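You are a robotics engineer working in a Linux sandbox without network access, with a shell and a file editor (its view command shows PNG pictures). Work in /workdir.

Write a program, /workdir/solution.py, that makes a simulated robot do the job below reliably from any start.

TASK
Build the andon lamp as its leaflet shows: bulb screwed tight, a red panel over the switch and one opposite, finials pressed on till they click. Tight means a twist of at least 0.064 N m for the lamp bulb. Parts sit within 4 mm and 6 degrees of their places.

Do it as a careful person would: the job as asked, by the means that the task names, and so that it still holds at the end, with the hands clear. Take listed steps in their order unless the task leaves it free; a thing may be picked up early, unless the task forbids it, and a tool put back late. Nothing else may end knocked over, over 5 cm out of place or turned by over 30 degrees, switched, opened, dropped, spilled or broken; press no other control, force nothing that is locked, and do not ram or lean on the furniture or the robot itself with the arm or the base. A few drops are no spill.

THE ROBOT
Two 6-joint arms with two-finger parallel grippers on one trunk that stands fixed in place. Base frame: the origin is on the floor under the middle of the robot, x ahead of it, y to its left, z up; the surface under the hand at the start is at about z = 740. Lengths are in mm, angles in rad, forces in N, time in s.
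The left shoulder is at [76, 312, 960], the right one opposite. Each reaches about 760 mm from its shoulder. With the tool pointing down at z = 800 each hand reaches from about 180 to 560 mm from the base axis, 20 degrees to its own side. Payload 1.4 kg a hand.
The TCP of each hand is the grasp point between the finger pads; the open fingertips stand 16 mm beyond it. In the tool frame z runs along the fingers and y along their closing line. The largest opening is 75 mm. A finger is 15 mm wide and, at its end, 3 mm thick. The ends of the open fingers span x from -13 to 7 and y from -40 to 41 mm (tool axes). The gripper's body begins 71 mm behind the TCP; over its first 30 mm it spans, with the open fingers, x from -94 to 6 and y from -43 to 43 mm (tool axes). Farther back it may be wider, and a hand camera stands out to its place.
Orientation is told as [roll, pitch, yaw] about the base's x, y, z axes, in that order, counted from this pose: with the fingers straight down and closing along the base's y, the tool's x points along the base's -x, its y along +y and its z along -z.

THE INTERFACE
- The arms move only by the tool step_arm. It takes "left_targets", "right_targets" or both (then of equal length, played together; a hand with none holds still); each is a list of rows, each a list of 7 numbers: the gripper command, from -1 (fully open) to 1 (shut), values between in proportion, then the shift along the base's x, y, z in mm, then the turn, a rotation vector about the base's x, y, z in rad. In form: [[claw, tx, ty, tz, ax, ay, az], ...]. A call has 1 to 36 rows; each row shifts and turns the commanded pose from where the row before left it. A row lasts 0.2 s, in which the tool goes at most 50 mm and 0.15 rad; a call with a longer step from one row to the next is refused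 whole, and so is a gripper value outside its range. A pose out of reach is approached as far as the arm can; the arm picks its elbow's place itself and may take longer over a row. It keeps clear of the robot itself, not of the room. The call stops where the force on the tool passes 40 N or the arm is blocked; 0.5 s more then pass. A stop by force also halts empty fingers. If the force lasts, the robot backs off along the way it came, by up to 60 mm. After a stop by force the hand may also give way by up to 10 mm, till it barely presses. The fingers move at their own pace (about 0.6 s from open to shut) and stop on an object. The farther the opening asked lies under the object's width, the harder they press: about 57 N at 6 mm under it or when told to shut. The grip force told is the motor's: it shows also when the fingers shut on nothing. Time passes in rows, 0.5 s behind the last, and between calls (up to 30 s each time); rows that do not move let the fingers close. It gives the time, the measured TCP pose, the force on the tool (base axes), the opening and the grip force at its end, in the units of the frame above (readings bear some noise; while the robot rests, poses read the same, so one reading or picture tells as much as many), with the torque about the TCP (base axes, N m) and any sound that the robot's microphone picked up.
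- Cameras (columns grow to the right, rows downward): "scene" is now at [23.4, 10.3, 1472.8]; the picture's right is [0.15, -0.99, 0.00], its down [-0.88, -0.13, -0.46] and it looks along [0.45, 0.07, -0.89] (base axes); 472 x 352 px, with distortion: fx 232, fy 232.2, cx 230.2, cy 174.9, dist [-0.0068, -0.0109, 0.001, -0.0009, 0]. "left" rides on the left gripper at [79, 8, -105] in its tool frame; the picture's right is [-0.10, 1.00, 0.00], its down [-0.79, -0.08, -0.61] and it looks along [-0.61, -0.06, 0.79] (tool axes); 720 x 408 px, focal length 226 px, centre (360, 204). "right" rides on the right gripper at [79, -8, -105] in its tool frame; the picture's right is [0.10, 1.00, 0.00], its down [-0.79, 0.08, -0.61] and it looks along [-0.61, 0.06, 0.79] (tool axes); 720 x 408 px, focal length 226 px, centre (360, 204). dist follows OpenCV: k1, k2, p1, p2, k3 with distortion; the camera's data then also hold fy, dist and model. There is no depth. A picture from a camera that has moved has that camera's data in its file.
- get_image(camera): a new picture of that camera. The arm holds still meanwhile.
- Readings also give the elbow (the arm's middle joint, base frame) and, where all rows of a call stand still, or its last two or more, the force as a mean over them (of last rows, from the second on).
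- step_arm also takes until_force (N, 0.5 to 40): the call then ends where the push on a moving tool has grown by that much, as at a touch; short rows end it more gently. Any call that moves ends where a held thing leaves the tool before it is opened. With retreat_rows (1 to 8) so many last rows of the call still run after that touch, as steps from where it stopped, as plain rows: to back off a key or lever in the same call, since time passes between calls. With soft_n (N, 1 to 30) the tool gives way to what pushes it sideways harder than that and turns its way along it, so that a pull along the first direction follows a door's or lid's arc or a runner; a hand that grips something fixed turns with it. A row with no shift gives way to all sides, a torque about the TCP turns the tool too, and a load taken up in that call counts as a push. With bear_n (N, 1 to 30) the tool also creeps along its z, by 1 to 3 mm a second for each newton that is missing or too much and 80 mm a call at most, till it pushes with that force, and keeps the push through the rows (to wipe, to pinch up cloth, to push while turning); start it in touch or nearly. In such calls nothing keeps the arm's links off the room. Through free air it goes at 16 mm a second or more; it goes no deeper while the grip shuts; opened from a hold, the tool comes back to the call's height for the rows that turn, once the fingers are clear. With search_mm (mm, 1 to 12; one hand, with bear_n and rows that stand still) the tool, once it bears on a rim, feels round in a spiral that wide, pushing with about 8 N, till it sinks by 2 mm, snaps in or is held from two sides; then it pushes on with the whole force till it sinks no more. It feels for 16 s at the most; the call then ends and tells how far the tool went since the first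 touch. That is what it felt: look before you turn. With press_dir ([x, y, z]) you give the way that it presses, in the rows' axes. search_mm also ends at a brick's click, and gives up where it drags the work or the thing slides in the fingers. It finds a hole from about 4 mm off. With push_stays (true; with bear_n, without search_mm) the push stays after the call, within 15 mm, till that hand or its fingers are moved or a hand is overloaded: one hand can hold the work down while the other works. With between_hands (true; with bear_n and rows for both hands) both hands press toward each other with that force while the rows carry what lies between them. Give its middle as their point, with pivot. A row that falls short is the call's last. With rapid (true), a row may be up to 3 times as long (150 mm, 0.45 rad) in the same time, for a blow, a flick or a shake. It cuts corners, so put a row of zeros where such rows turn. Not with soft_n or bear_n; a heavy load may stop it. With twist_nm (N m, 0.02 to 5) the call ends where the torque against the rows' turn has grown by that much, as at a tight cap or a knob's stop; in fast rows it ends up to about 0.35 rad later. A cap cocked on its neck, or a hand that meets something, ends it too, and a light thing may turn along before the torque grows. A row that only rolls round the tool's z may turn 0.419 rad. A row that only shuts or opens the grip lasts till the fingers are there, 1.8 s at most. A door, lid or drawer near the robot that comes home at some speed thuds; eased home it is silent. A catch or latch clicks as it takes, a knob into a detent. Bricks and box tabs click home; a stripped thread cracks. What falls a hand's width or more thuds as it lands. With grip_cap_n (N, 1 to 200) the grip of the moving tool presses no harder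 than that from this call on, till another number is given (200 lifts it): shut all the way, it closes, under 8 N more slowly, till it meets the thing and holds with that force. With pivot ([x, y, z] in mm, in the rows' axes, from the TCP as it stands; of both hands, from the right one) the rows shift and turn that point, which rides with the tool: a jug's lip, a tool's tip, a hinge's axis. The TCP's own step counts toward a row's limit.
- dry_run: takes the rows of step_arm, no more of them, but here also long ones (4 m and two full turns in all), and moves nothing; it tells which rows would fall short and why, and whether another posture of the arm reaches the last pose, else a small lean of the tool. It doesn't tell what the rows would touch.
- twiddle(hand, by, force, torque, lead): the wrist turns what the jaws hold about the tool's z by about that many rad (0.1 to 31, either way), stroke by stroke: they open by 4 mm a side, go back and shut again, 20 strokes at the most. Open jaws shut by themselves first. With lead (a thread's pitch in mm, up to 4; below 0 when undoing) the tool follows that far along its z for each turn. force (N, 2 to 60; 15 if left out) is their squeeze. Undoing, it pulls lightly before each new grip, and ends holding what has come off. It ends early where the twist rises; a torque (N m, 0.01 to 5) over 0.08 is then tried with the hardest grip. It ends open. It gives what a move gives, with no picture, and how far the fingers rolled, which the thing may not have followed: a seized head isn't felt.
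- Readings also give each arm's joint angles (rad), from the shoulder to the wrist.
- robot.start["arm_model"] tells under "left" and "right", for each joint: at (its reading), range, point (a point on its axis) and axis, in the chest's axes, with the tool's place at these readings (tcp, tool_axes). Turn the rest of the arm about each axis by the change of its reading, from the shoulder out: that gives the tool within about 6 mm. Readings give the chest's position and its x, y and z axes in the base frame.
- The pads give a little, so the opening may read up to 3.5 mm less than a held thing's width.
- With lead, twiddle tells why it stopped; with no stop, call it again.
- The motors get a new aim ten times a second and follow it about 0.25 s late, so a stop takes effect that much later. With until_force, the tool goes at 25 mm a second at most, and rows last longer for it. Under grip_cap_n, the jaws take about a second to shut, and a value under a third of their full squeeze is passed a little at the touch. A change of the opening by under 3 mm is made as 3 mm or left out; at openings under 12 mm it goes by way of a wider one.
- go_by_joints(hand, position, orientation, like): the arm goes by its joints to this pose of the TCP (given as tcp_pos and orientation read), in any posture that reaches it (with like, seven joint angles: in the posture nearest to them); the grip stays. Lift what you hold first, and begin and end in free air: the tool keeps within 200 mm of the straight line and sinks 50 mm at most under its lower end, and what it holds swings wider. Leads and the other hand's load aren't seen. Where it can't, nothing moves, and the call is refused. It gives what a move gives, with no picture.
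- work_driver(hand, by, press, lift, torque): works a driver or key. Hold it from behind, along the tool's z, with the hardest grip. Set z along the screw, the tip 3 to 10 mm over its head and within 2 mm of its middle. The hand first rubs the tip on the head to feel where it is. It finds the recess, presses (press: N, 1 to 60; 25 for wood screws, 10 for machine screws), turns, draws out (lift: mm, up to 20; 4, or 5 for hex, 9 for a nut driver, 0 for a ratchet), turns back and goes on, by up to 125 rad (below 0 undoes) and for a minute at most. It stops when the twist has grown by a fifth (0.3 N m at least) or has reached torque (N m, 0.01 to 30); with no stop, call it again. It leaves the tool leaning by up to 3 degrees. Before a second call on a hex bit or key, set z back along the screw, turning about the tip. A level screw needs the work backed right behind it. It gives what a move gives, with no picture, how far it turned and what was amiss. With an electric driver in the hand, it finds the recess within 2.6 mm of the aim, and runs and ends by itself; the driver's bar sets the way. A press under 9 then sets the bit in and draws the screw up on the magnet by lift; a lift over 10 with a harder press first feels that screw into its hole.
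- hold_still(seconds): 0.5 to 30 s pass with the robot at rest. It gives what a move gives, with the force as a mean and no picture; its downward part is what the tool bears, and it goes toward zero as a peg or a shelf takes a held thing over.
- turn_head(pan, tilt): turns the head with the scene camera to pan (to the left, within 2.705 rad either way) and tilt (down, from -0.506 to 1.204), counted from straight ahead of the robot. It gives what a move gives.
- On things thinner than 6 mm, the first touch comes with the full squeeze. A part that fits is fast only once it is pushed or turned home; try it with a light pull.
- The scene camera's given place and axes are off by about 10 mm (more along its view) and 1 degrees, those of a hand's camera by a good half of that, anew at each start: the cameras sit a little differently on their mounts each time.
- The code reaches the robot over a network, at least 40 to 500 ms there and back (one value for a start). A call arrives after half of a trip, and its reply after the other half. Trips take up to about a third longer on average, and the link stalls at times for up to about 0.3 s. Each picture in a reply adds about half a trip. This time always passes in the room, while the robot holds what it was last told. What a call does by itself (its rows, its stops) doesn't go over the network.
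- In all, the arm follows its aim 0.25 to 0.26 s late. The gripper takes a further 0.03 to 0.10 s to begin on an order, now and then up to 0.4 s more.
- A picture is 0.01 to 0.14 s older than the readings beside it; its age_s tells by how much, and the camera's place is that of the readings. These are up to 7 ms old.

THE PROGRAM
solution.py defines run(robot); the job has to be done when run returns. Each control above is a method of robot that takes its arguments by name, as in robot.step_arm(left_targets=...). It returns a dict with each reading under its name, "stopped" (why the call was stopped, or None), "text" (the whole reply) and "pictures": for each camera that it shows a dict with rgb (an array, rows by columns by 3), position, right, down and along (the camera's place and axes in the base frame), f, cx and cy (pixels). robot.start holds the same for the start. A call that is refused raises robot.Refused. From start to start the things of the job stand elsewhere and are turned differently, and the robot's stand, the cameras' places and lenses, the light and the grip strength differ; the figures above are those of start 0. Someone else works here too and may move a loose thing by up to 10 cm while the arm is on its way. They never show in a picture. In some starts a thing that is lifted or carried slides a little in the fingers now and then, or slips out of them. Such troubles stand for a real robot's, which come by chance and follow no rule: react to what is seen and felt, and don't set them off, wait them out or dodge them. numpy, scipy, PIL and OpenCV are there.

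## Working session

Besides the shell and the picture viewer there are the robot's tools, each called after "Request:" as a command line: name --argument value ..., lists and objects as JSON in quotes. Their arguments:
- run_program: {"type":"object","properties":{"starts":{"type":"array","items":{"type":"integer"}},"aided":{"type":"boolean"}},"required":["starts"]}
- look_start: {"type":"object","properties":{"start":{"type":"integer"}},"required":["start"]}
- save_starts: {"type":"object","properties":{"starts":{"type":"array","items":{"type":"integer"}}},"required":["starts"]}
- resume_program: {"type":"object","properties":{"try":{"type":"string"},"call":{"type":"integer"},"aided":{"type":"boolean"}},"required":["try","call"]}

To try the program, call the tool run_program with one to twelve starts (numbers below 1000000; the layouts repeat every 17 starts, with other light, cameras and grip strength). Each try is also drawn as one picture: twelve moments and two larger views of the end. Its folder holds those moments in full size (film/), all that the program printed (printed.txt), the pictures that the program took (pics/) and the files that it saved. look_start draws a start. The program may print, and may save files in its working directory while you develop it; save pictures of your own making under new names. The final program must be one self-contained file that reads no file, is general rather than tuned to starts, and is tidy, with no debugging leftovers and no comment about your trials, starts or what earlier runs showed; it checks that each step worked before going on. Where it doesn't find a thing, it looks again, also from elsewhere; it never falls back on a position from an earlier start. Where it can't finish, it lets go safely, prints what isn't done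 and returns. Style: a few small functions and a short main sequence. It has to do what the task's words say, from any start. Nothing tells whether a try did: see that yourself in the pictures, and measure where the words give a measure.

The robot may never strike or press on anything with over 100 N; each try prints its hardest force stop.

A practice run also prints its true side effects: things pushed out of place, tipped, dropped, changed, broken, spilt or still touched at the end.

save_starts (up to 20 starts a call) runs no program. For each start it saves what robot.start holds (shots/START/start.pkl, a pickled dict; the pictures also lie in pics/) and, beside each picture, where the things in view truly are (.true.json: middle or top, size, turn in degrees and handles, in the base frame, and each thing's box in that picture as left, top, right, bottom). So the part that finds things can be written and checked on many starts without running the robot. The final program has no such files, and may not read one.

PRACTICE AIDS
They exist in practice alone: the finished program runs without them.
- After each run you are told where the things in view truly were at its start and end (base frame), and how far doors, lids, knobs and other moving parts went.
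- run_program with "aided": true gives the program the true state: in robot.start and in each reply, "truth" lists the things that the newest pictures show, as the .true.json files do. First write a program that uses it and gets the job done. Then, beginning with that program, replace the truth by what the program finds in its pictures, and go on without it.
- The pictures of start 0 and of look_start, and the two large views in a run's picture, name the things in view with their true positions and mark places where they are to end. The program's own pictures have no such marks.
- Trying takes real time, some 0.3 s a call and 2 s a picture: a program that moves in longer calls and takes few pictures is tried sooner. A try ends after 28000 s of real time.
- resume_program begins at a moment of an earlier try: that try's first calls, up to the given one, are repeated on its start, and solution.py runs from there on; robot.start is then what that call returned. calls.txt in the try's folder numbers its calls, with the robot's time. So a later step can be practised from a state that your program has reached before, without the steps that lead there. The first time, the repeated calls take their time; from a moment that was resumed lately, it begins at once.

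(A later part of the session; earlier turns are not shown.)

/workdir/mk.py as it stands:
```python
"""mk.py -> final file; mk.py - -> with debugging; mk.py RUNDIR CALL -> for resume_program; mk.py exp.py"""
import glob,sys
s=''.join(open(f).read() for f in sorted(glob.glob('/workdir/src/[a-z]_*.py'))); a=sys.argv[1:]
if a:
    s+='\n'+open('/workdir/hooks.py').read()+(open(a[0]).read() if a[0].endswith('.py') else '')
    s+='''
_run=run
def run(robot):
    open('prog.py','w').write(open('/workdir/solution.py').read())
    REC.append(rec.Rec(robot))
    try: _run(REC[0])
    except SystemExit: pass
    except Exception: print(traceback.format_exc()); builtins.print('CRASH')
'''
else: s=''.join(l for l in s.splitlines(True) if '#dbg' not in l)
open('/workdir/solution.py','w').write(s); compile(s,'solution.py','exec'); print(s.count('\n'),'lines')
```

Request:
run_program --starts '[121,122,135,137,138,139,140,143,144,145,146,148]' --aided true

```text
start 121: the program ran to its end; ended at 2362 s after 695 calls; force stops 0; side effects: none; picture: runs/037_start121/film.png
truly, at the start (base frame, mm): battery pack middle [664.0, 88.0, 748.0], turned 89.0 degrees; bulb holder middle [639.0, -173.0, 762.0], turned 140.0 degrees; lamp post middle [565.0, -120.0, 839.0], turned -90.0 degrees; red lamp panel middle [333.0, 220.0, 813.0], turned -90.0 degrees; plain rail middle [440.0, 325.0, 756.0], turned 0.0 degrees; lamp post middle [565.0, -180.0, 839.0], turned -90.0 degrees; cream lamp panel middle [403.0, 220.0, 813.0], turned -90.0 degrees; plain rail middle [525.0, 507.0, 754.0], turned -157.0 degrees; lamp post middle [565.0, -240.0, 839.0], turned -90.0 degrees; red lamp panel middle [473.0, 220.0, 813.0], turned -90.0 degrees; lipped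 rail middle [531.0, 416.0, 762.0], turned -6.0 degrees; lamp post middle [565.0, -300.0, 839.0], turned -90.0 degrees; cream lamp panel middle [543.0, 220.0, 813.0], turned -90.0 degrees; lipped rail middle [351.0, 484.0, 762.0], turned -129.0 degrees; lamp bulb middle [497.0, -407.0, 764.0], turned -71.0 degrees; brass finial middle [520.0, -86.0, 760.0], turned 150.0 degrees
truly, at the end (base frame, mm): bulb holder middle [457.0, 49.0, 796.0], turned 180.0 degrees; lamp post middle [512.0, -6.0, 855.0], turned -91.0 degrees; red lamp panel middle [512.0, 50.0, 849.0], turned -90.0 degrees; plain rail middle [458.0, 104.0, 917.0], turned 0.0 degrees; lamp post middle [513.0, 104.0, 855.0], turned -90.0 degrees; plain rail middle [456.0, -5.0, 918.0], turned 179.0 degrees; lamp post middle [403.0, 105.0, 855.0], turned 0.0 degrees; red lamp panel middle [402.0, 51.0, 849.0], turned -91.0 degrees; lipped rail middle [402.0, 50.0, 923.0], turned -91.0 degrees; lamp post middle [401.0, -5.0, 855.0], turned -91.0 degrees; cream lamp panel middle [457.0, -5.0, 849.0], turned 0.0 degrees; lipped rail middle [512.0, 49.0, 923.0], turned -91.0 degrees; lamp bulb middle [457.0, 49.0, 822.0], turned 168.0 degrees; brass finial middle [401.0, -4.0, 944.0], turned -180.0 degrees; brass finial middle [403.0, 105.0, 944.0], turned 100.0 degrees; brass finial middle [513.0, 104.0, 944.0], turned -61.0 degrees
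filled 19 of 19

start 122: the program ran to its end; ended at 2119 s after 651 calls; force stops 0; side effects: none; picture: runs/037_start122/film.png
truly, at the start (base frame, mm): battery pack middle [447.0, -214.0, 759.0], turned -60.0 degrees; bulb holder middle [302.0, -190.0, 766.0], turned -138.0 degrees; lamp post middle [565.0, -120.0, 839.0], turned -90.0 degrees; red lamp panel middle [333.0, 220.0, 813.0], turned -90.0 degrees; plain rail middle [440.0, 325.0, 756.0], turned 0.0 degrees; lamp post middle [565.0, -180.0, 839.0], turned -90.0 degrees; cream lamp panel middle [403.0, 220.0, 813.0], turned -90.0 degrees; plain rail middle [440.0, 370.0, 756.0], turned 0.0 degrees; lamp post middle [565.0, -240.0, 839.0], turned -90.0 degrees; red lamp panel middle [473.0, 220.0, 813.0], turned -90.0 degrees; lipped rail middle [524.0, 406.0, 762.0], turned 177.0 degrees; lamp post middle [565.0, -300.0, 839.0], turned -90.0 degrees; cream lamp panel middle [543.0, 220.0, 813.0], turned -90.0 degrees; lipped rail middle [453.0, 555.0, 751.0], turned 31.0 degrees; lamp bulb middle [308.0, -310.0, 767.0], turned 23.0 degrees; brass finial middle [374.0, 33.0, 760.0], turned 110.0 degrees
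truly, at the end (base frame, mm): bulb holder middle [454.0, 53.0, 796.0], turned -179.0 degrees; lamp post middle [509.0, 109.0, 855.0], turned -89.0 degrees; red lamp panel middle [510.0, 54.0, 849.0], turned -89.0 degrees; plain rail middle [453.0, 107.0, 917.0], turned 1.0 degrees; lamp post middle [511.0, -1.0, 855.0], turned -89.0 degrees; plain rail middle [456.0, -2.0, 918.0], turned 1.0 degrees; lamp post middle [399.0, 106.0, 855.0], turned 1.0 degrees; red lamp panel middle [400.0, 52.0, 849.0], turned -88.0 degrees; lipped rail middle [509.0, 53.0, 923.0], turned 91.0 degrees; lamp post middle [401.0, -3.0, 855.0], turned -89.0 degrees; cream lamp panel middle [456.0, -2.0, 849.0], turned 1.0 degrees; lipped rail middle [400.0, 52.0, 923.0], turned -88.0 degrees; lamp bulb middle [454.0, 53.0, 822.0], turned 171.0 degrees; brass finial middle [509.0, 109.0, 944.0], turned -115.0 degrees; brass finial middle [399.0, 106.0, 944.0], turned 175.0 degrees; brass finial middle [511.0, -1.0, 944.0], turned -91.0 degrees
filled 19 of 19

start 135: the program ran to its end; ended at 2150 s after 634 calls; force stops 1, the hardest at 40 N; side effects: none; picture: runs/037_start135/film.png
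truly, at the start (base frame, mm): battery pack middle [429.0, -64.0, 759.0], turned -109.0 degrees; bulb holder middle [296.0, 20.0, 766.0], turned 50.0 degrees; lamp post middle [565.0, -20.0, 839.0], turned -90.0 degrees; red lamp panel middle [333.0, 320.0, 813.0], turned -90.0 degrees; plain rail middle [440.0, 425.0, 756.0], turned 0.0 degrees; lamp post middle [565.0, -80.0, 839.0], turned -90.0 degrees; cream lamp panel middle [403.0, 320.0, 813.0], turned -90.0 degrees; plain rail middle [440.0, 470.0, 756.0], turned 0.0 degrees; lamp post middle [565.0, -140.0, 839.0], turned -90.0 degrees; red lamp panel middle [473.0, 320.0, 813.0], turned -90.0 degrees; lipped rail middle [503.0, 560.0, 762.0], turned -53.0 degrees; lamp post middle [565.0, -200.0, 839.0], turned -90.0 degrees; cream lamp panel middle [543.0, 320.0, 813.0], turned -90.0 degrees; lipped rail middle [404.0, 650.0, 751.0], turned -180.0 degrees; lamp bulb middle [320.0, -185.0, 767.0], turned 175.0 degrees; brass finial middle [315.0, -100.0, 760.0], turned -131.0 degrees
truly, at the end (base frame, mm): bulb holder middle [452.0, 153.0, 796.0], turned -177.0 degrees; lamp post middle [399.0, 97.0, 855.0], turned -88.0 degrees; red lamp panel middle [507.0, 155.0, 849.0], turned -88.0 degrees; plain rail middle [450.0, 208.0, 917.0], turned 2.0 degrees; lamp post middle [505.0, 210.0, 855.0], turned -88.0 degrees; cream lamp panel middle [450.0, 208.0, 849.0], turned 2.0 degrees; plain rail middle [454.0, 99.0, 918.0], turned 2.0 degrees; lamp post middle [509.0, 100.0, 855.0], turned -88.0 degrees; red lamp panel middle [397.0, 152.0, 849.0], turned -88.0 degrees; lipped rail middle [507.0, 155.0, 923.0], turned -88.0 degrees; lamp post middle [395.0, 206.0, 855.0], turned 2.0 degrees; cream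 lamp panel middle [454.0, 98.0, 849.0], turned -178.0 degrees; lipped rail middle [397.0, 152.0, 923.0], turned 92.0 degrees; lamp bulb middle [452.0, 153.0, 822.0], turned 174.0 degrees; brass finial middle [505.0, 210.0, 944.0], turned -46.0 degrees; brass finial middle [508.0, 100.0, 944.0], turned 119.0 degrees
filled 19 of 19

start 137: the program ran to its end; ended at 2621 s after 747 calls; force stops 0; side effects: none; picture: runs/037_start137/film.png
truly, at the start (base frame, mm): battery pack middle [628.0, 41.0, 755.0], turned 91.0 degrees; bulb holder middle [306.0, -199.0, 766.0], turned -123.0 degrees; lamp post middle [565.0, -170.0, 839.0], turned -90.0 degrees; red lamp panel middle [333.0, 170.0, 813.0], turned -90.0 degrees; plain rail middle [389.0, 271.0, 756.0], turned -12.0 degrees; lamp post middle [565.0, -230.0, 839.0], turned -90.0 degrees; cream lamp panel middle [403.0, 170.0, 813.0], turned -90.0 degrees; plain rail middle [359.0, 419.0, 756.0], turned 172.0 degrees; lamp post middle [565.0, -290.0, 839.0], turned -90.0 degrees; red lamp panel middle [473.0, 170.0, 813.0], turned -90.0 degrees; lipped rail middle [563.0, 358.0, 762.0], turned -75.0 degrees; lamp post middle [565.0, -350.0, 839.0], turned -90.0 degrees; cream lamp panel middle [543.0, 170.0, 813.0], turned -90.0 degrees; lipped rail middle [427.0, 502.0, 751.0], turned -21.0 degrees; lamp bulb middle [326.0, -284.0, 767.0], turned 55.0 degrees; brass finial middle [448.0, 146.0, 760.0], turned 93.0 degrees
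truly, at the end (base frame, mm): lamp post middle [512.0, 56.0, 855.0], turned -90.0 degrees; red lamp panel middle [512.0, 0.0, 849.0], turned -90.0 degrees; plain rail middle [457.0, 56.0, 917.0], turned -1.0 degrees; lamp post middle [512.0, -55.0, 855.0], turned -90.0 degrees; cream lamp panel middle [458.0, 56.0, 849.0], turned -1.0 degrees; plain rail middle [457.0, -54.0, 917.0], turned -1.0 degrees; lamp post middle [402.0, 56.0, 855.0], turned -90.0 degrees; red lamp panel middle [402.0, 1.0, 849.0], turned -90.0 degrees; lipped rail middle [512.0, 0.0, 923.0], turned -90.0 degrees; lamp post middle [402.0, -54.0, 855.0], turned -90.0 degrees; cream lamp panel middle [457.0, -55.0, 849.0], turned 0.0 degrees; lipped rail middle [402.0, 0.0, 923.0], turned -90.0 degrees; brass finial middle [512.0, 56.0, 944.0], turned 76.0 degrees; brass finial middle [402.0, -54.0, 944.0], turned -31.0 degrees; brass finial middle [402.0, 56.0, 944.0], turned -21.0 degrees; brass finial middle [512.0, -55.0, 944.0], turned -136.0 degrees
filled 19 of 19

start 138: the program ran to its end; ended at 2442 s after 729 calls; force stops 0; side effects: none; picture: runs/037_start138/film.png
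truly, at the start (base frame, mm): battery pack middle [664.0, 88.0, 748.0], turned 89.0 degrees; bulb holder middle [639.0, -173.0, 762.0], turned 140.0 degrees; lamp post middle [565.0, -120.0, 839.0], turned -90.0 degrees; red lamp panel middle [333.0, 220.0, 813.0], turned -90.0 degrees; plain rail middle [440.0, 325.0, 756.0], turned 0.0 degrees; lamp post middle [565.0, -180.0, 839.0], turned -90.0 degrees; cream lamp panel middle [403.0, 220.0, 813.0], turned -90.0 degrees; plain rail middle [525.0, 507.0, 754.0], turned -157.0 degrees; lamp post middle [565.0, -240.0, 839.0], turned -90.0 degrees; red lamp panel middle [473.0, 220.0, 813.0], turned -90.0 degrees; lipped rail middle [531.0, 416.0, 762.0], turned -6.0 degrees; lamp post middle [565.0, -300.0, 839.0], turned -90.0 degrees; cream lamp panel middle [543.0, 220.0, 813.0], turned -90.0 degrees; lipped rail middle [351.0, 484.0, 762.0], turned -129.0 degrees; lamp bulb middle [498.0, -407.0, 764.0], turned -71.0 degrees; brass finial middle [520.0, -86.0, 760.0], turned 150.0 degrees
truly, at the end (base frame, mm): bulb holder middle [456.0, 52.0, 796.0], turned 180.0 degrees; lamp post middle [510.0, -4.0, 855.0], turned -91.0 degrees; red lamp panel middle [511.0, 51.0, 849.0], turned -91.0 degrees; plain rail middle [457.0, 107.0, 917.0], turned -1.0 degrees; lamp post middle [512.0, 106.0, 855.0], turned -91.0 degrees; cream lamp panel middle [457.0, 107.0, 849.0], turned -1.0 degrees; plain rail middle [455.0, -3.0, 917.0], turned 178.0 degrees; lamp post middle [402.0, 108.0, 855.0], turned -1.0 degrees; red lamp panel middle [401.0, 54.0, 849.0], turned -91.0 degrees; lipped rail middle [511.0, 51.0, 923.0], turned -91.0 degrees; lamp post middle [400.0, -2.0, 855.0], turned -91.0 degrees;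 cream lamp panel middle [455.0, -3.0, 849.0], turned -1.0 degrees; lipped rail middle [401.0, 53.0, 923.0], turned 89.0 degrees; lamp bulb middle [456.0, 52.0, 822.0], turned -163.0 degrees; brass finial middle [400.0, -1.0, 944.0], turned -149.0 degrees; brass finial middle [512.0, 106.0, 944.0], turned 23.0 degrees
filled 19 of 19

start 139: the program ran to its end; ended at 2042 s after 617 calls; force stops 0; side effects: none; picture: runs/037_start139/film.png
truly, at the start (base frame, mm): battery pack middle [447.0, -214.0, 759.0], turned -60.0 degrees; bulb holder middle [302.0, -190.0, 766.0], turned -138.0 degrees; lamp post middle [565.0, -120.0, 839.0], turned -90.0 degrees; red lamp panel middle [333.0, 220.0, 813.0], turned -90.0 degrees; plain rail middle [440.0, 325.0, 756.0], turned 0.0 degrees; lamp post middle [565.0, -180.0, 839.0], turned -90.0 degrees; cream lamp panel middle [403.0, 220.0, 813.0], turned -90.0 degrees; plain rail middle [440.0, 370.0, 756.0], turned 0.0 degrees; lamp post middle [565.0, -240.0, 839.0], turned -90.0 degrees; red lamp panel middle [473.0, 220.0, 813.0], turned -90.0 degrees; lipped rail middle [524.0, 406.0, 762.0], turned 177.0 degrees; lamp post middle [565.0, -300.0, 839.0], turned -90.0 degrees; cream lamp panel middle [543.0, 220.0, 813.0], turned -90.0 degrees; lipped rail middle [453.0, 555.0, 751.0], turned 31.0 degrees; lamp bulb middle [308.0, -310.0, 767.0], turned 23.0 degrees; brass finial middle [374.0, 33.0, 760.0], turned 110.0 degrees
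truly, at the end (base frame, mm): bulb holder middle [450.0, 52.0, 796.0], turned 93.0 degrees; lamp post middle [502.0, 110.0, 855.0], turned -87.0 degrees; red lamp panel middle [505.0, 55.0, 849.0], turned -87.0 degrees; plain rail middle [447.0, 107.0, 917.0], turned 3.0 degrees; lamp post middle [507.0, 0.0, 855.0], turned -87.0 degrees; plain rail middle [452.0, -2.0, 917.0], turned 2.0 degrees; lamp post middle [392.0, 105.0, 855.0], turned -87.0 degrees; red lamp panel middle [394.0, 50.0, 849.0], turned -87.0 degrees; lipped rail middle [395.0, 50.0, 923.0], turned 93.0 degrees; lamp post middle [397.0, -5.0, 855.0], turned -87.0 degrees; cream lamp panel middle [452.0, -2.0, 849.0], turned 3.0 degrees; lipped rail middle [504.0, 55.0, 923.0], turned -87.0 degrees; lamp bulb middle [450.0, 52.0, 822.0], turned 173.0 degrees; brass finial middle [502.0, 110.0, 944.0], turned -60.0 degrees; brass finial middle [392.0, 105.0, 944.0], turned -114.0 degrees; brass finial middle [507.0, 0.0, 944.0], turned -83.0 degrees
filled 19 of 19

start 140: the program ran to its end; ended at 2253 s after 655 calls; force stops 0; side effects: none; picture: runs/037_start140/film.png
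truly, at the start (base frame, mm): battery pack middle [310.0, 202.0, 759.0], turned -76.0 degrees; bulb holder middle [264.0, 124.0, 766.0], turned -44.0 degrees; lamp post middle [515.0, -20.0, 839.0], turned -90.0 degrees; red lamp panel middle [283.0, 320.0, 813.0], turned -90.0 degrees; plain rail middle [257.0, 499.0, 756.0], turned 81.0 degrees; lamp post middle [515.0, -80.0, 839.0], turned -90.0 degrees; cream lamp panel middle [353.0, 320.0, 813.0], turned -90.0 degrees; plain rail middle [390.0, 470.0, 756.0], turned 0.0 degrees; lamp post middle [515.0, -140.0, 839.0], turned -90.0 degrees; red lamp panel middle [423.0, 320.0, 813.0], turned -90.0 degrees; lipped rail middle [390.0, 515.0, 762.0], turned 0.0 degrees; lamp post middle [515.0, -200.0, 839.0], turned -90.0 degrees; cream lamp panel middle [493.0, 320.0, 813.0], turned -90.0 degrees; lipped rail middle [422.0, 626.0, 749.0], turned 17.0 degrees; lamp bulb middle [276.0, -138.0, 767.0], turned -79.0 degrees; brass finial middle [428.0, -6.0, 760.0], turned 49.0 degrees
truly, at the end (base frame, mm): bulb holder middle [440.0, 151.0, 796.0], turned -89.0 degrees; lamp post middle [495.0, 205.0, 855.0], turned -90.0 degrees; red lamp panel middle [495.0, 150.0, 849.0], turned 90.0 degrees; plain rail middle [440.0, 96.0, 917.0], turned 0.0 degrees; lamp post middle [385.0, 96.0, 855.0], turned 0.0 degrees; cream lamp panel middle [440.0, 206.0, 849.0], turned 0.0 degrees; plain rail middle [440.0, 205.0, 917.0], turned 0.0 degrees; lamp post middle [385.0, 205.0, 855.0], turned -90.0 degrees; red lamp panel middle [385.0, 151.0, 849.0], turned -90.0 degrees; lipped rail middle [495.0, 151.0, 923.0], turned -90.0 degrees; lamp post middle [495.0, 96.0, 855.0], turned 180.0 degrees; cream lamp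 panel middle [441.0, 95.0, 849.0], turned 0.0 degrees; lipped rail middle [385.0, 151.0, 923.0], turned -90.0 degrees; lamp bulb middle [440.0, 151.0, 822.0], turned -121.0 degrees; brass finial middle [385.0, 96.0, 944.0], turned -29.0 degrees; brass finial middle [495.0, 96.0, 944.0], turned -10.0 degrees
filled 19 of 19

start 143: the program ran to its end; ended at 2383 s after 696 calls; force stops 1, the hardest at 40 N; side effects: none; picture: runs/037_start143/film.png
truly, at the start (base frame, mm): battery pack middle [331.0, -89.0, 759.0], turned -147.0 degrees; bulb holder middle [652.0, -230.0, 761.0], turned -108.0 degrees; lamp post middle [565.0, -220.0, 839.0], turned -90.0 degrees; red lamp panel middle [333.0, 120.0, 813.0], turned -90.0 degrees; plain rail middle [440.0, 225.0, 756.0], turned 0.0 degrees; lamp post middle [565.0, -280.0, 839.0], turned -90.0 degrees; cream lamp panel middle [403.0, 120.0, 813.0], turned -90.0 degrees; plain rail middle [440.0, 270.0, 756.0], turned 0.0 degrees; lamp post middle [565.0, -340.0, 839.0], turned -90.0 degrees; red lamp panel middle [473.0, 120.0, 813.0], turned -90.0 degrees; lipped rail middle [440.0, 315.0, 762.0], turned 0.0 degrees; lamp post middle [565.0, -400.0, 839.0], turned -90.0 degrees; cream lamp panel middle [543.0, 120.0, 813.0], turned -90.0 degrees; lipped rail middle [500.0, 414.0, 758.0], turned 60.0 degrees; lamp bulb middle [500.0, -461.0, 767.0], turned -99.0 degrees; brass finial middle [474.0, -204.0, 760.0], turned -28.0 degrees
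truly, at the end (base frame, mm): lamp post middle [396.0, -103.0, 855.0], turned -2.0 degrees; red lamp panel middle [507.0, -51.0, 849.0], turned -91.0 degrees; plain rail middle [451.0, -104.0, 918.0], turned -1.0 degrees; lamp post middle [508.0, 4.0, 855.0], turned -91.0 degrees; cream lamp panel middle [454.0, 5.0, 849.0], turned -2.0 degrees; plain rail middle [453.0, 5.0, 917.0], turned -1.0 degrees; lamp post middle [506.0, -106.0, 855.0], turned -92.0 degrees; red lamp panel middle [397.0, -48.0, 849.0], turned -91.0 degrees; lipped rail middle [397.0, -48.0, 923.0], turned -91.0 degrees; lamp post middle [398.0, 7.0, 855.0], turned -91.0 degrees; cream lamp panel middle [451.0, -105.0, 849.0], turned -1.0 degrees; lipped rail middle [507.0, -51.0, 923.0], turned -91.0 degrees; brass finial middle [506.0, -106.0, 944.0], turned -42.0 degrees; brass finial middle [398.0, 7.0, 944.0], turned -124.0 degrees; brass finial middle [396.0, -103.0, 944.0], turned -15.0 degrees; brass finial middle [508.0, 4.0, 944.0], turned 47.0 degrees
filled 19 of 19

start 144: the program ran to its end; ended at 2455 s after 723 calls; force stops 0; side effects: none; picture: runs/037_start144/film.png
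truly, at the start (base frame, mm): battery pack middle [310.0, 69.0, 759.0], turned 75.0 degrees; bulb holder middle [398.0, -4.0, 766.0], turned -159.0 degrees; lamp post middle [565.0, -20.0, 839.0], turned -90.0 degrees; red lamp panel middle [333.0, 320.0, 813.0], turned -90.0 degrees; plain rail middle [495.0, 425.0, 756.0], turned 175.0 degrees; lamp post middle [565.0, -80.0, 839.0], turned -90.0 degrees; cream lamp panel middle [403.0, 320.0, 813.0], turned -90.0 degrees; plain rail middle [407.0, 476.0, 756.0], turned -8.0 degrees; lamp post middle [565.0, -140.0, 839.0], turned -90.0 degrees; red lamp panel middle [473.0, 320.0, 813.0], turned -90.0 degrees; lipped rail middle [485.0, 622.0, 749.0], turned -176.0 degrees; lamp post middle [565.0, -200.0, 839.0], turned -90.0 degrees; cream lamp panel middle [543.0, 320.0, 813.0], turned -90.0 degrees; lipped rail middle [440.0, 560.0, 762.0], turned 0.0 degrees; lamp bulb middle [494.0, -230.0, 767.0], turned 62.0 degrees; brass finial middle [369.0, 197.0, 760.0], turned -85.0 degrees
truly, at the end (base frame, mm): bulb holder middle [455.0, 153.0, 796.0], turned -89.0 degrees; lamp post middle [510.0, 208.0, 855.0], turned -90.0 degrees; red lamp panel middle [510.0, 153.0, 849.0], turned -90.0 degrees; plain rail middle [455.0, 98.0, 917.0], turned 179.0 degrees; lamp post middle [510.0, 98.0, 855.0], turned -90.0 degrees; cream lamp panel middle [456.0, 208.0, 849.0], turned 0.0 degrees; plain rail middle [455.0, 208.0, 917.0], turned 0.0 degrees; lamp post middle [400.0, 208.0, 855.0], turned 0.0 degrees; red lamp panel middle [400.0, 153.0, 849.0], turned -90.0 degrees; lipped rail middle [400.0, 153.0, 923.0], turned 90.0 degrees; lamp post middle [400.0, 98.0, 855.0], turned -90.0 degrees; cream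 lamp panel middle [455.0, 98.0, 849.0], turned 0.0 degrees; lipped rail middle [510.0, 152.0, 923.0], turned -90.0 degrees; lamp bulb middle [455.0, 153.0, 822.0], turned 170.0 degrees; brass finial middle [400.0, 208.0, 944.0], turned 154.0 degrees; brass finial middle [510.0, 208.0, 944.0], turned -127.0 degrees
filled 19 of 19

start 145: the program ran to its end; ended at 2776 s after 738 calls; force stops 0; side effects: none; picture: runs/037_start145/film.png
truly, at the start (base frame, mm): battery pack middle [313.0, -56.0, 759.0], turned -167.0 degrees; bulb holder middle [391.0, -170.0, 766.0], turned -21.0 degrees; lamp post middle [565.0, -70.0, 839.0], turned -90.0 degrees; red lamp panel middle [333.0, 270.0, 813.0], turned -90.0 degrees; plain rail middle [440.0, 375.0, 756.0], turned 0.0 degrees; lamp post middle [565.0, -130.0, 839.0], turned -90.0 degrees; cream lamp panel middle [403.0, 270.0, 813.0], turned -90.0 degrees; plain rail middle [455.0, 620.0, 749.0], turned 152.0 degrees; lamp post middle [565.0, -190.0, 839.0], turned -90.0 degrees; red lamp panel middle [473.0, 270.0, 813.0], turned -90.0 degrees; lipped rail middle [440.0, 465.0, 762.0], turned 0.0 degrees; lamp post middle [565.0, -250.0, 839.0], turned -90.0 degrees; cream lamp panel middle [543.0, 270.0, 813.0], turned -90.0 degrees; lipped rail middle [440.0, 510.0, 762.0], turned 0.0 degrees; lamp bulb middle [484.0, -283.0, 767.0], turned 14.0 degrees; brass finial middle [428.0, -107.0, 760.0], turned -7.0 degrees
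truly, at the end (base frame, mm): lamp post middle [505.0, 162.0, 855.0], turned -87.0 degrees; red lamp panel middle [508.0, 107.0, 849.0], turned -87.0 degrees; plain rail middle [450.0, 159.0, 917.0], turned 3.0 degrees; lamp post middle [511.0, 52.0, 855.0], turned -87.0 degrees; cream lamp panel middle [450.0, 159.0, 849.0], turned 3.0 degrees; plain rail middle [456.0, 50.0, 918.0], turned -177.0 degrees; lamp post middle [395.0, 156.0, 855.0], turned 3.0 degrees; red lamp panel middle [398.0, 101.0, 849.0], turned -87.0 degrees; lipped rail middle [398.0, 101.0, 923.0], turned -87.0 degrees; lamp post middle [401.0, 46.0, 855.0], turned -87.0 degrees; cream lamp panel middle [456.0, 49.0, 849.0], turned 3.0 degrees; lipped rail middle [508.0, 107.0, 923.0], turned -87.0 degrees; brass finial middle [505.0, 162.0, 944.0], turned -117.0 degrees; brass finial middle [511.0, 52.0, 944.0], turned 10.0 degrees; brass finial middle [395.0, 156.0, 944.0], turned -94.0 degrees; brass finial middle [401.0, 47.0, 944.0], turned 162.0 degrees
filled 19 of 19

start 146: the program ran to its end; ended at 1911 s after 606 calls; force stops 0; side effects: none; picture: runs/037_start146/film.png
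truly, at the start (base frame, mm): battery pack middle [394.0, -32.0, 759.0], turned 107.0 degrees; bulb holder middle [498.0, -88.0, 766.0], turned 125.0 degrees; lamp post middle [565.0, -20.0, 839.0], turned -90.0 degrees; red lamp panel middle [333.0, 320.0, 813.0], turned -90.0 degrees; plain rail middle [440.0, 425.0, 756.0], turned 0.0 degrees; lamp post middle [565.0, -80.0, 839.0], turned -90.0 degrees; cream lamp panel middle [403.0, 320.0, 813.0], turned -90.0 degrees; plain rail middle [440.0, 470.0, 756.0], turned 0.0 degrees; lamp post middle [565.0, -140.0, 839.0], turned -90.0 degrees; red lamp panel middle [473.0, 320.0, 813.0], turned -90.0 degrees; lipped rail middle [440.0, 515.0, 762.0], turned 0.0 degrees; lamp post middle [565.0, -200.0, 839.0], turned -90.0 degrees; cream lamp panel middle [543.0, 320.0, 813.0], turned -90.0 degrees; lipped rail middle [447.0, 617.0, 758.0], turned -133.0 degrees; lamp bulb middle [428.0, -175.0, 767.0], turned 74.0 degrees; brass finial middle [286.0, -46.0, 760.0], turned -2.0 degrees
truly, at the end (base frame, mm): bulb holder middle [454.0, 151.0, 796.0], turned -178.0 degrees; lamp post middle [508.0, 207.0, 855.0], turned -89.0 degrees; red lamp panel middle [509.0, 152.0, 849.0], turned -89.0 degrees; plain rail middle [454.0, 96.0, 917.0], turned 0.0 degrees; lamp post middle [510.0, 97.0, 855.0], turned -89.0 degrees; cream lamp panel middle [453.0, 206.0, 849.0], turned 1.0 degrees; plain rail middle [453.0, 205.0, 917.0], turned 1.0 degrees; lamp post middle [398.0, 205.0, 855.0], turned 1.0 degrees; red lamp panel middle [399.0, 150.0, 849.0], turned -89.0 degrees; lipped rail middle [398.0, 150.0, 923.0], turned -89.0 degrees; lamp post middle [400.0, 95.0, 855.0], turned -89.0 degrees; cream lamp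 panel middle [455.0, 96.0, 849.0], turned 1.0 degrees; lipped rail middle [508.0, 151.0, 923.0], turned 91.0 degrees; lamp bulb middle [454.0, 151.0, 822.0], turned 157.0 degrees; brass finial middle [508.0, 207.0, 944.0], turned 73.0 degrees; brass finial middle [400.0, 95.0, 944.0], turned 53.0 degrees
filled 19 of 19

start 148: the program ran to its end; ended at 2391 s after 738 calls; force stops 0; side effects: none; picture: runs/037_start148/film.png
truly, at the start (base frame, mm): battery pack middle [322.0, -86.0, 759.0], turned 9.0 degrees; bulb holder middle [291.0, -261.0, 766.0], turned 99.0 degrees; lamp post middle [565.0, -170.0, 839.0], turned -90.0 degrees; red lamp panel middle [333.0, 170.0, 813.0], turned -90.0 degrees; plain rail middle [440.0, 275.0, 756.0], turned 0.0 degrees; lamp post middle [565.0, -230.0, 839.0], turned -90.0 degrees; cream lamp panel middle [403.0, 170.0, 813.0], turned -90.0 degrees; plain rail middle [381.0, 322.0, 756.0], turned 5.0 degrees; lamp post middle [565.0, -290.0, 839.0], turned -90.0 degrees; red lamp panel middle [473.0, 170.0, 813.0], turned -90.0 degrees; lipped rail middle [344.0, 392.0, 762.0], turned -177.0 degrees; lamp post middle [565.0, -350.0, 839.0], turned -90.0 degrees; cream lamp panel middle [543.0, 170.0, 813.0], turned -90.0 degrees; lipped rail middle [368.0, 488.0, 754.0], turned 30.0 degrees; lamp bulb middle [423.0, -408.0, 767.0], turned -18.0 degrees; brass finial middle [362.0, 77.0, 760.0], turned 95.0 degrees
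truly, at the end (base frame, mm): lamp post middle [508.0, 57.0, 855.0], turned -91.0 degrees; red lamp panel middle [507.0, 3.0, 849.0], turned -90.0 degrees; plain rail middle [453.0, 57.0, 917.0], turned -1.0 degrees; lamp post middle [507.0, -53.0, 855.0], turned -91.0 degrees; cream lamp panel middle [454.0, 57.0, 849.0], turned 0.0 degrees; plain rail middle [452.0, -52.0, 918.0], turned -1.0 degrees; lamp post middle [398.0, 58.0, 855.0], turned 0.0 degrees; red lamp panel middle [397.0, 3.0, 849.0], turned -91.0 degrees; lipped rail middle [507.0, 2.0, 923.0], turned -90.0 degrees; lamp post middle [397.0, -52.0, 855.0], turned -91.0 degrees; cream lamp panel middle [452.0, -53.0, 849.0], turned -1.0 degrees; lipped rail middle [397.0, 3.0, 923.0], turned -90.0 degrees; brass finial middle [507.0, -53.0, 944.0], turned -156.0 degrees; brass finial middle [508.0, 57.0, 944.0], turned -178.0 degrees; brass finial middle [397.0, -52.0, 944.0], turned -104.0 degrees; brass finial middle [398.0, 58.0, 944.0], turned 52.0 degrees
filled 19 of 19
```

```bash
cd /workdir && python mk.py && cp solution.py final_c16.py; for s in 121 122 135 137 138 139 140 143 144 145 146 148; do echo "== $s"; grep -E "Setback|shown|Could not|LAMP|lamp not|tight route" runs/037_start$s/log.txt | sed 's/Setback in the step to //; s/; the commanded pose is now the measured one//' | cut -c1-170; done
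```

```text
2527 lines
== 121
== 122
[116] put in a battery: the battery does not go in.
[163] screw in a bulb: the bulb is not where it was.
[350]   shown [-0.7 -1.5 17.1 -0.3 -0.6  0.2  1.2  0.  -0.9] [0.94, 0.94, 0.94, 0.94, 0.94]
[350] put in a red panel: the red panel does not go in.
[591]   lamp not found (np.float64(0.22), 1186)
== 135
[398]   lamp not found (np.float64(0.18), 410)
[538]   LAMP FOUND [ 5.4 -3.8 -2.3] 0 0.6
[562] press on a finial: the right arm was stopped: stopped in row 7 (right hand): the force on the tool passed its limit at 40 N (the readings are from after the stop).
== 137
[217] screw in a bulb: the left arm was stopped: it fell short.
[363] put in a post: the post does not go in.
[391]   shown [ 0.9  0.5  3.9 -0.4 -1.7  0.8 -0.1  0.2  0. ] [0.87, 0.21, 0.87, 0.22, 0.87]
[391] put in a red panel: the red panel does not go in.
[483]   shown [  1.4   0.3 -18.8  -0.   -0.1   4.2   0.3   1.   -0.1] [0.93, 0.92, 0.93, 0.93, 0.92]
[483] put in a cream panel: the cream panel does not go in.
== 138
[330] put in a post: the post does not go in.
[370] put in a post: the post does not go in.
[377] put in a post: the post does not go in.
[458] put in a cream panel: the cream panel is not where it was.
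[464] put in a cream panel: the cream panel is not where it was.
[560] put in a lipped rail: the lipped rail does not go in.
[566] put in a lipped rail: the lipped rail does not go in.
[626]   lamp not found (np.float64(0.21), 1414)
[711] press on a finial: the finial does not snap on.
== 139
[138] put in a holder: the holder does not go in.
[151] screw in a bulb: the bulb is not where it was.
== 140
[265] put in a post: the post does not go in.
[273] put in a post: the post does not go in.
[330]   shown [-0.4 -0.5 -2.4  0.9 -0.2  1.1 -0.  -0.2 -0.9] [0.89, 0.9, 0.9, 0.9, 0.9]
[330] put in a red panel: the red panel does not go in.
[346]   shown [-0.4 -0.3 -0.6  0.9  0.   1.   0.1  0.6 -0.3] [0.91, 0.91, 0.91, 0.91, 0.91]
[346] put in a red panel: the red panel does not go in.
[530]   lamp not found (np.float64(0.17), 876)
== 143
[137] screw in a bulb: the bulb is not where it was.
[517] put in a lipped rail: the lipped rail does not go in.
[540] press on a finial: the finial does not go in.
[606] press on a finial: the right arm was stopped: stopped in row 4 (right hand): the force on the tool passed its limit at 40 N (the readings are from after the stop).
== 144
[352] put in a post: the post does not go in.
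[379] put in a post: the post does not go in.
[415]   shown [-0.5 -0.5 -2.2 -0.2 -1.2  1.2  1.  -0.2 -1.4] [0.91, 0.9, 0.91, 0.91, 0.9]
[415] put in a red panel: the red panel does not go in.
[636]   LAMP FOUND [ 2.1 -1.2 -3.9] 0 0.63
== 145
[439]   LAMP FOUND [-3.   2.6  3.5] 0 0.6
[512]   lamp not found (np.float64(0.2), 1696)
[595]   lamp not found (np.float64(0.18), 1475)
[595] press on a finial: the finial is not where it was.
[627] press on a finial: the finial does not snap on.
[629]   lamp not found (np.float64(0.22), 1449)
[681] press on a finial: the finial is not where it was.
== 146
[111] put in a holder: the holder does not go in.
[273] put in a post: the post does not go in.
== 148
[633] press on a finial: the finial does not snap on.
[664] press on a finial: the finial does not go in.
```

```bash
cd /workdir && cat ends.py lg.sh; python ends.py 37 121 122 135 137 138 139 140 143 144 145 146 148
```

```text
import sys,glob
from PIL import Image,ImageDraw
run=int(sys.argv[1]); S=list(map(int,sys.argv[2:])); ims=[]
for s in S:
    d=f'runs/{run:03d}_start{s}'; im=Image.open(sorted(glob.glob(d+'/film/*.png'))[-1]).convert('RGB').crop((130,50,510,260)).resize((532,294),Image.LANCZOS)
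    ImageDraw.Draw(im).text((4,4),str(s),fill='yellow'); ims.append(im)
c=3; W=Image.new('RGB',(532*c,294*((len(ims)+c-1)//c)))
for k,im in enumerate(ims): W.paste(im,(532*(k%c),294*(k//c)))
W.save('v/ends.png')
# lg.sh RUN START [from-call to-call] [grep pattern]
awk -v a=${3:-0} -v b=${4:-99999} '{n=substr($1,2)+0; if (substr($1,1,1)!="[" || n>=a && n<=b) print}' /workdir/runs/$(printf %03d $1)_start$2/log.txt | grep -v " found " | grep -E "${5:-.}" | sed 's/  */ /g; s/array//g; s/\[ /[/g; s/\. / /g; s/\.\]/]/g; s/ \]/]/g' | cut -c1-${W:-220}
```

```bash
cd /workdir && cmp solution.py final_c16.py && echo same && wc -l solution.py && ls runs | tail -5 && ps aux | grep -c toy.py
```

```text
same
2527 solution.py
037_start143
037_start144
037_start145
037_start146
037_start148
1
```

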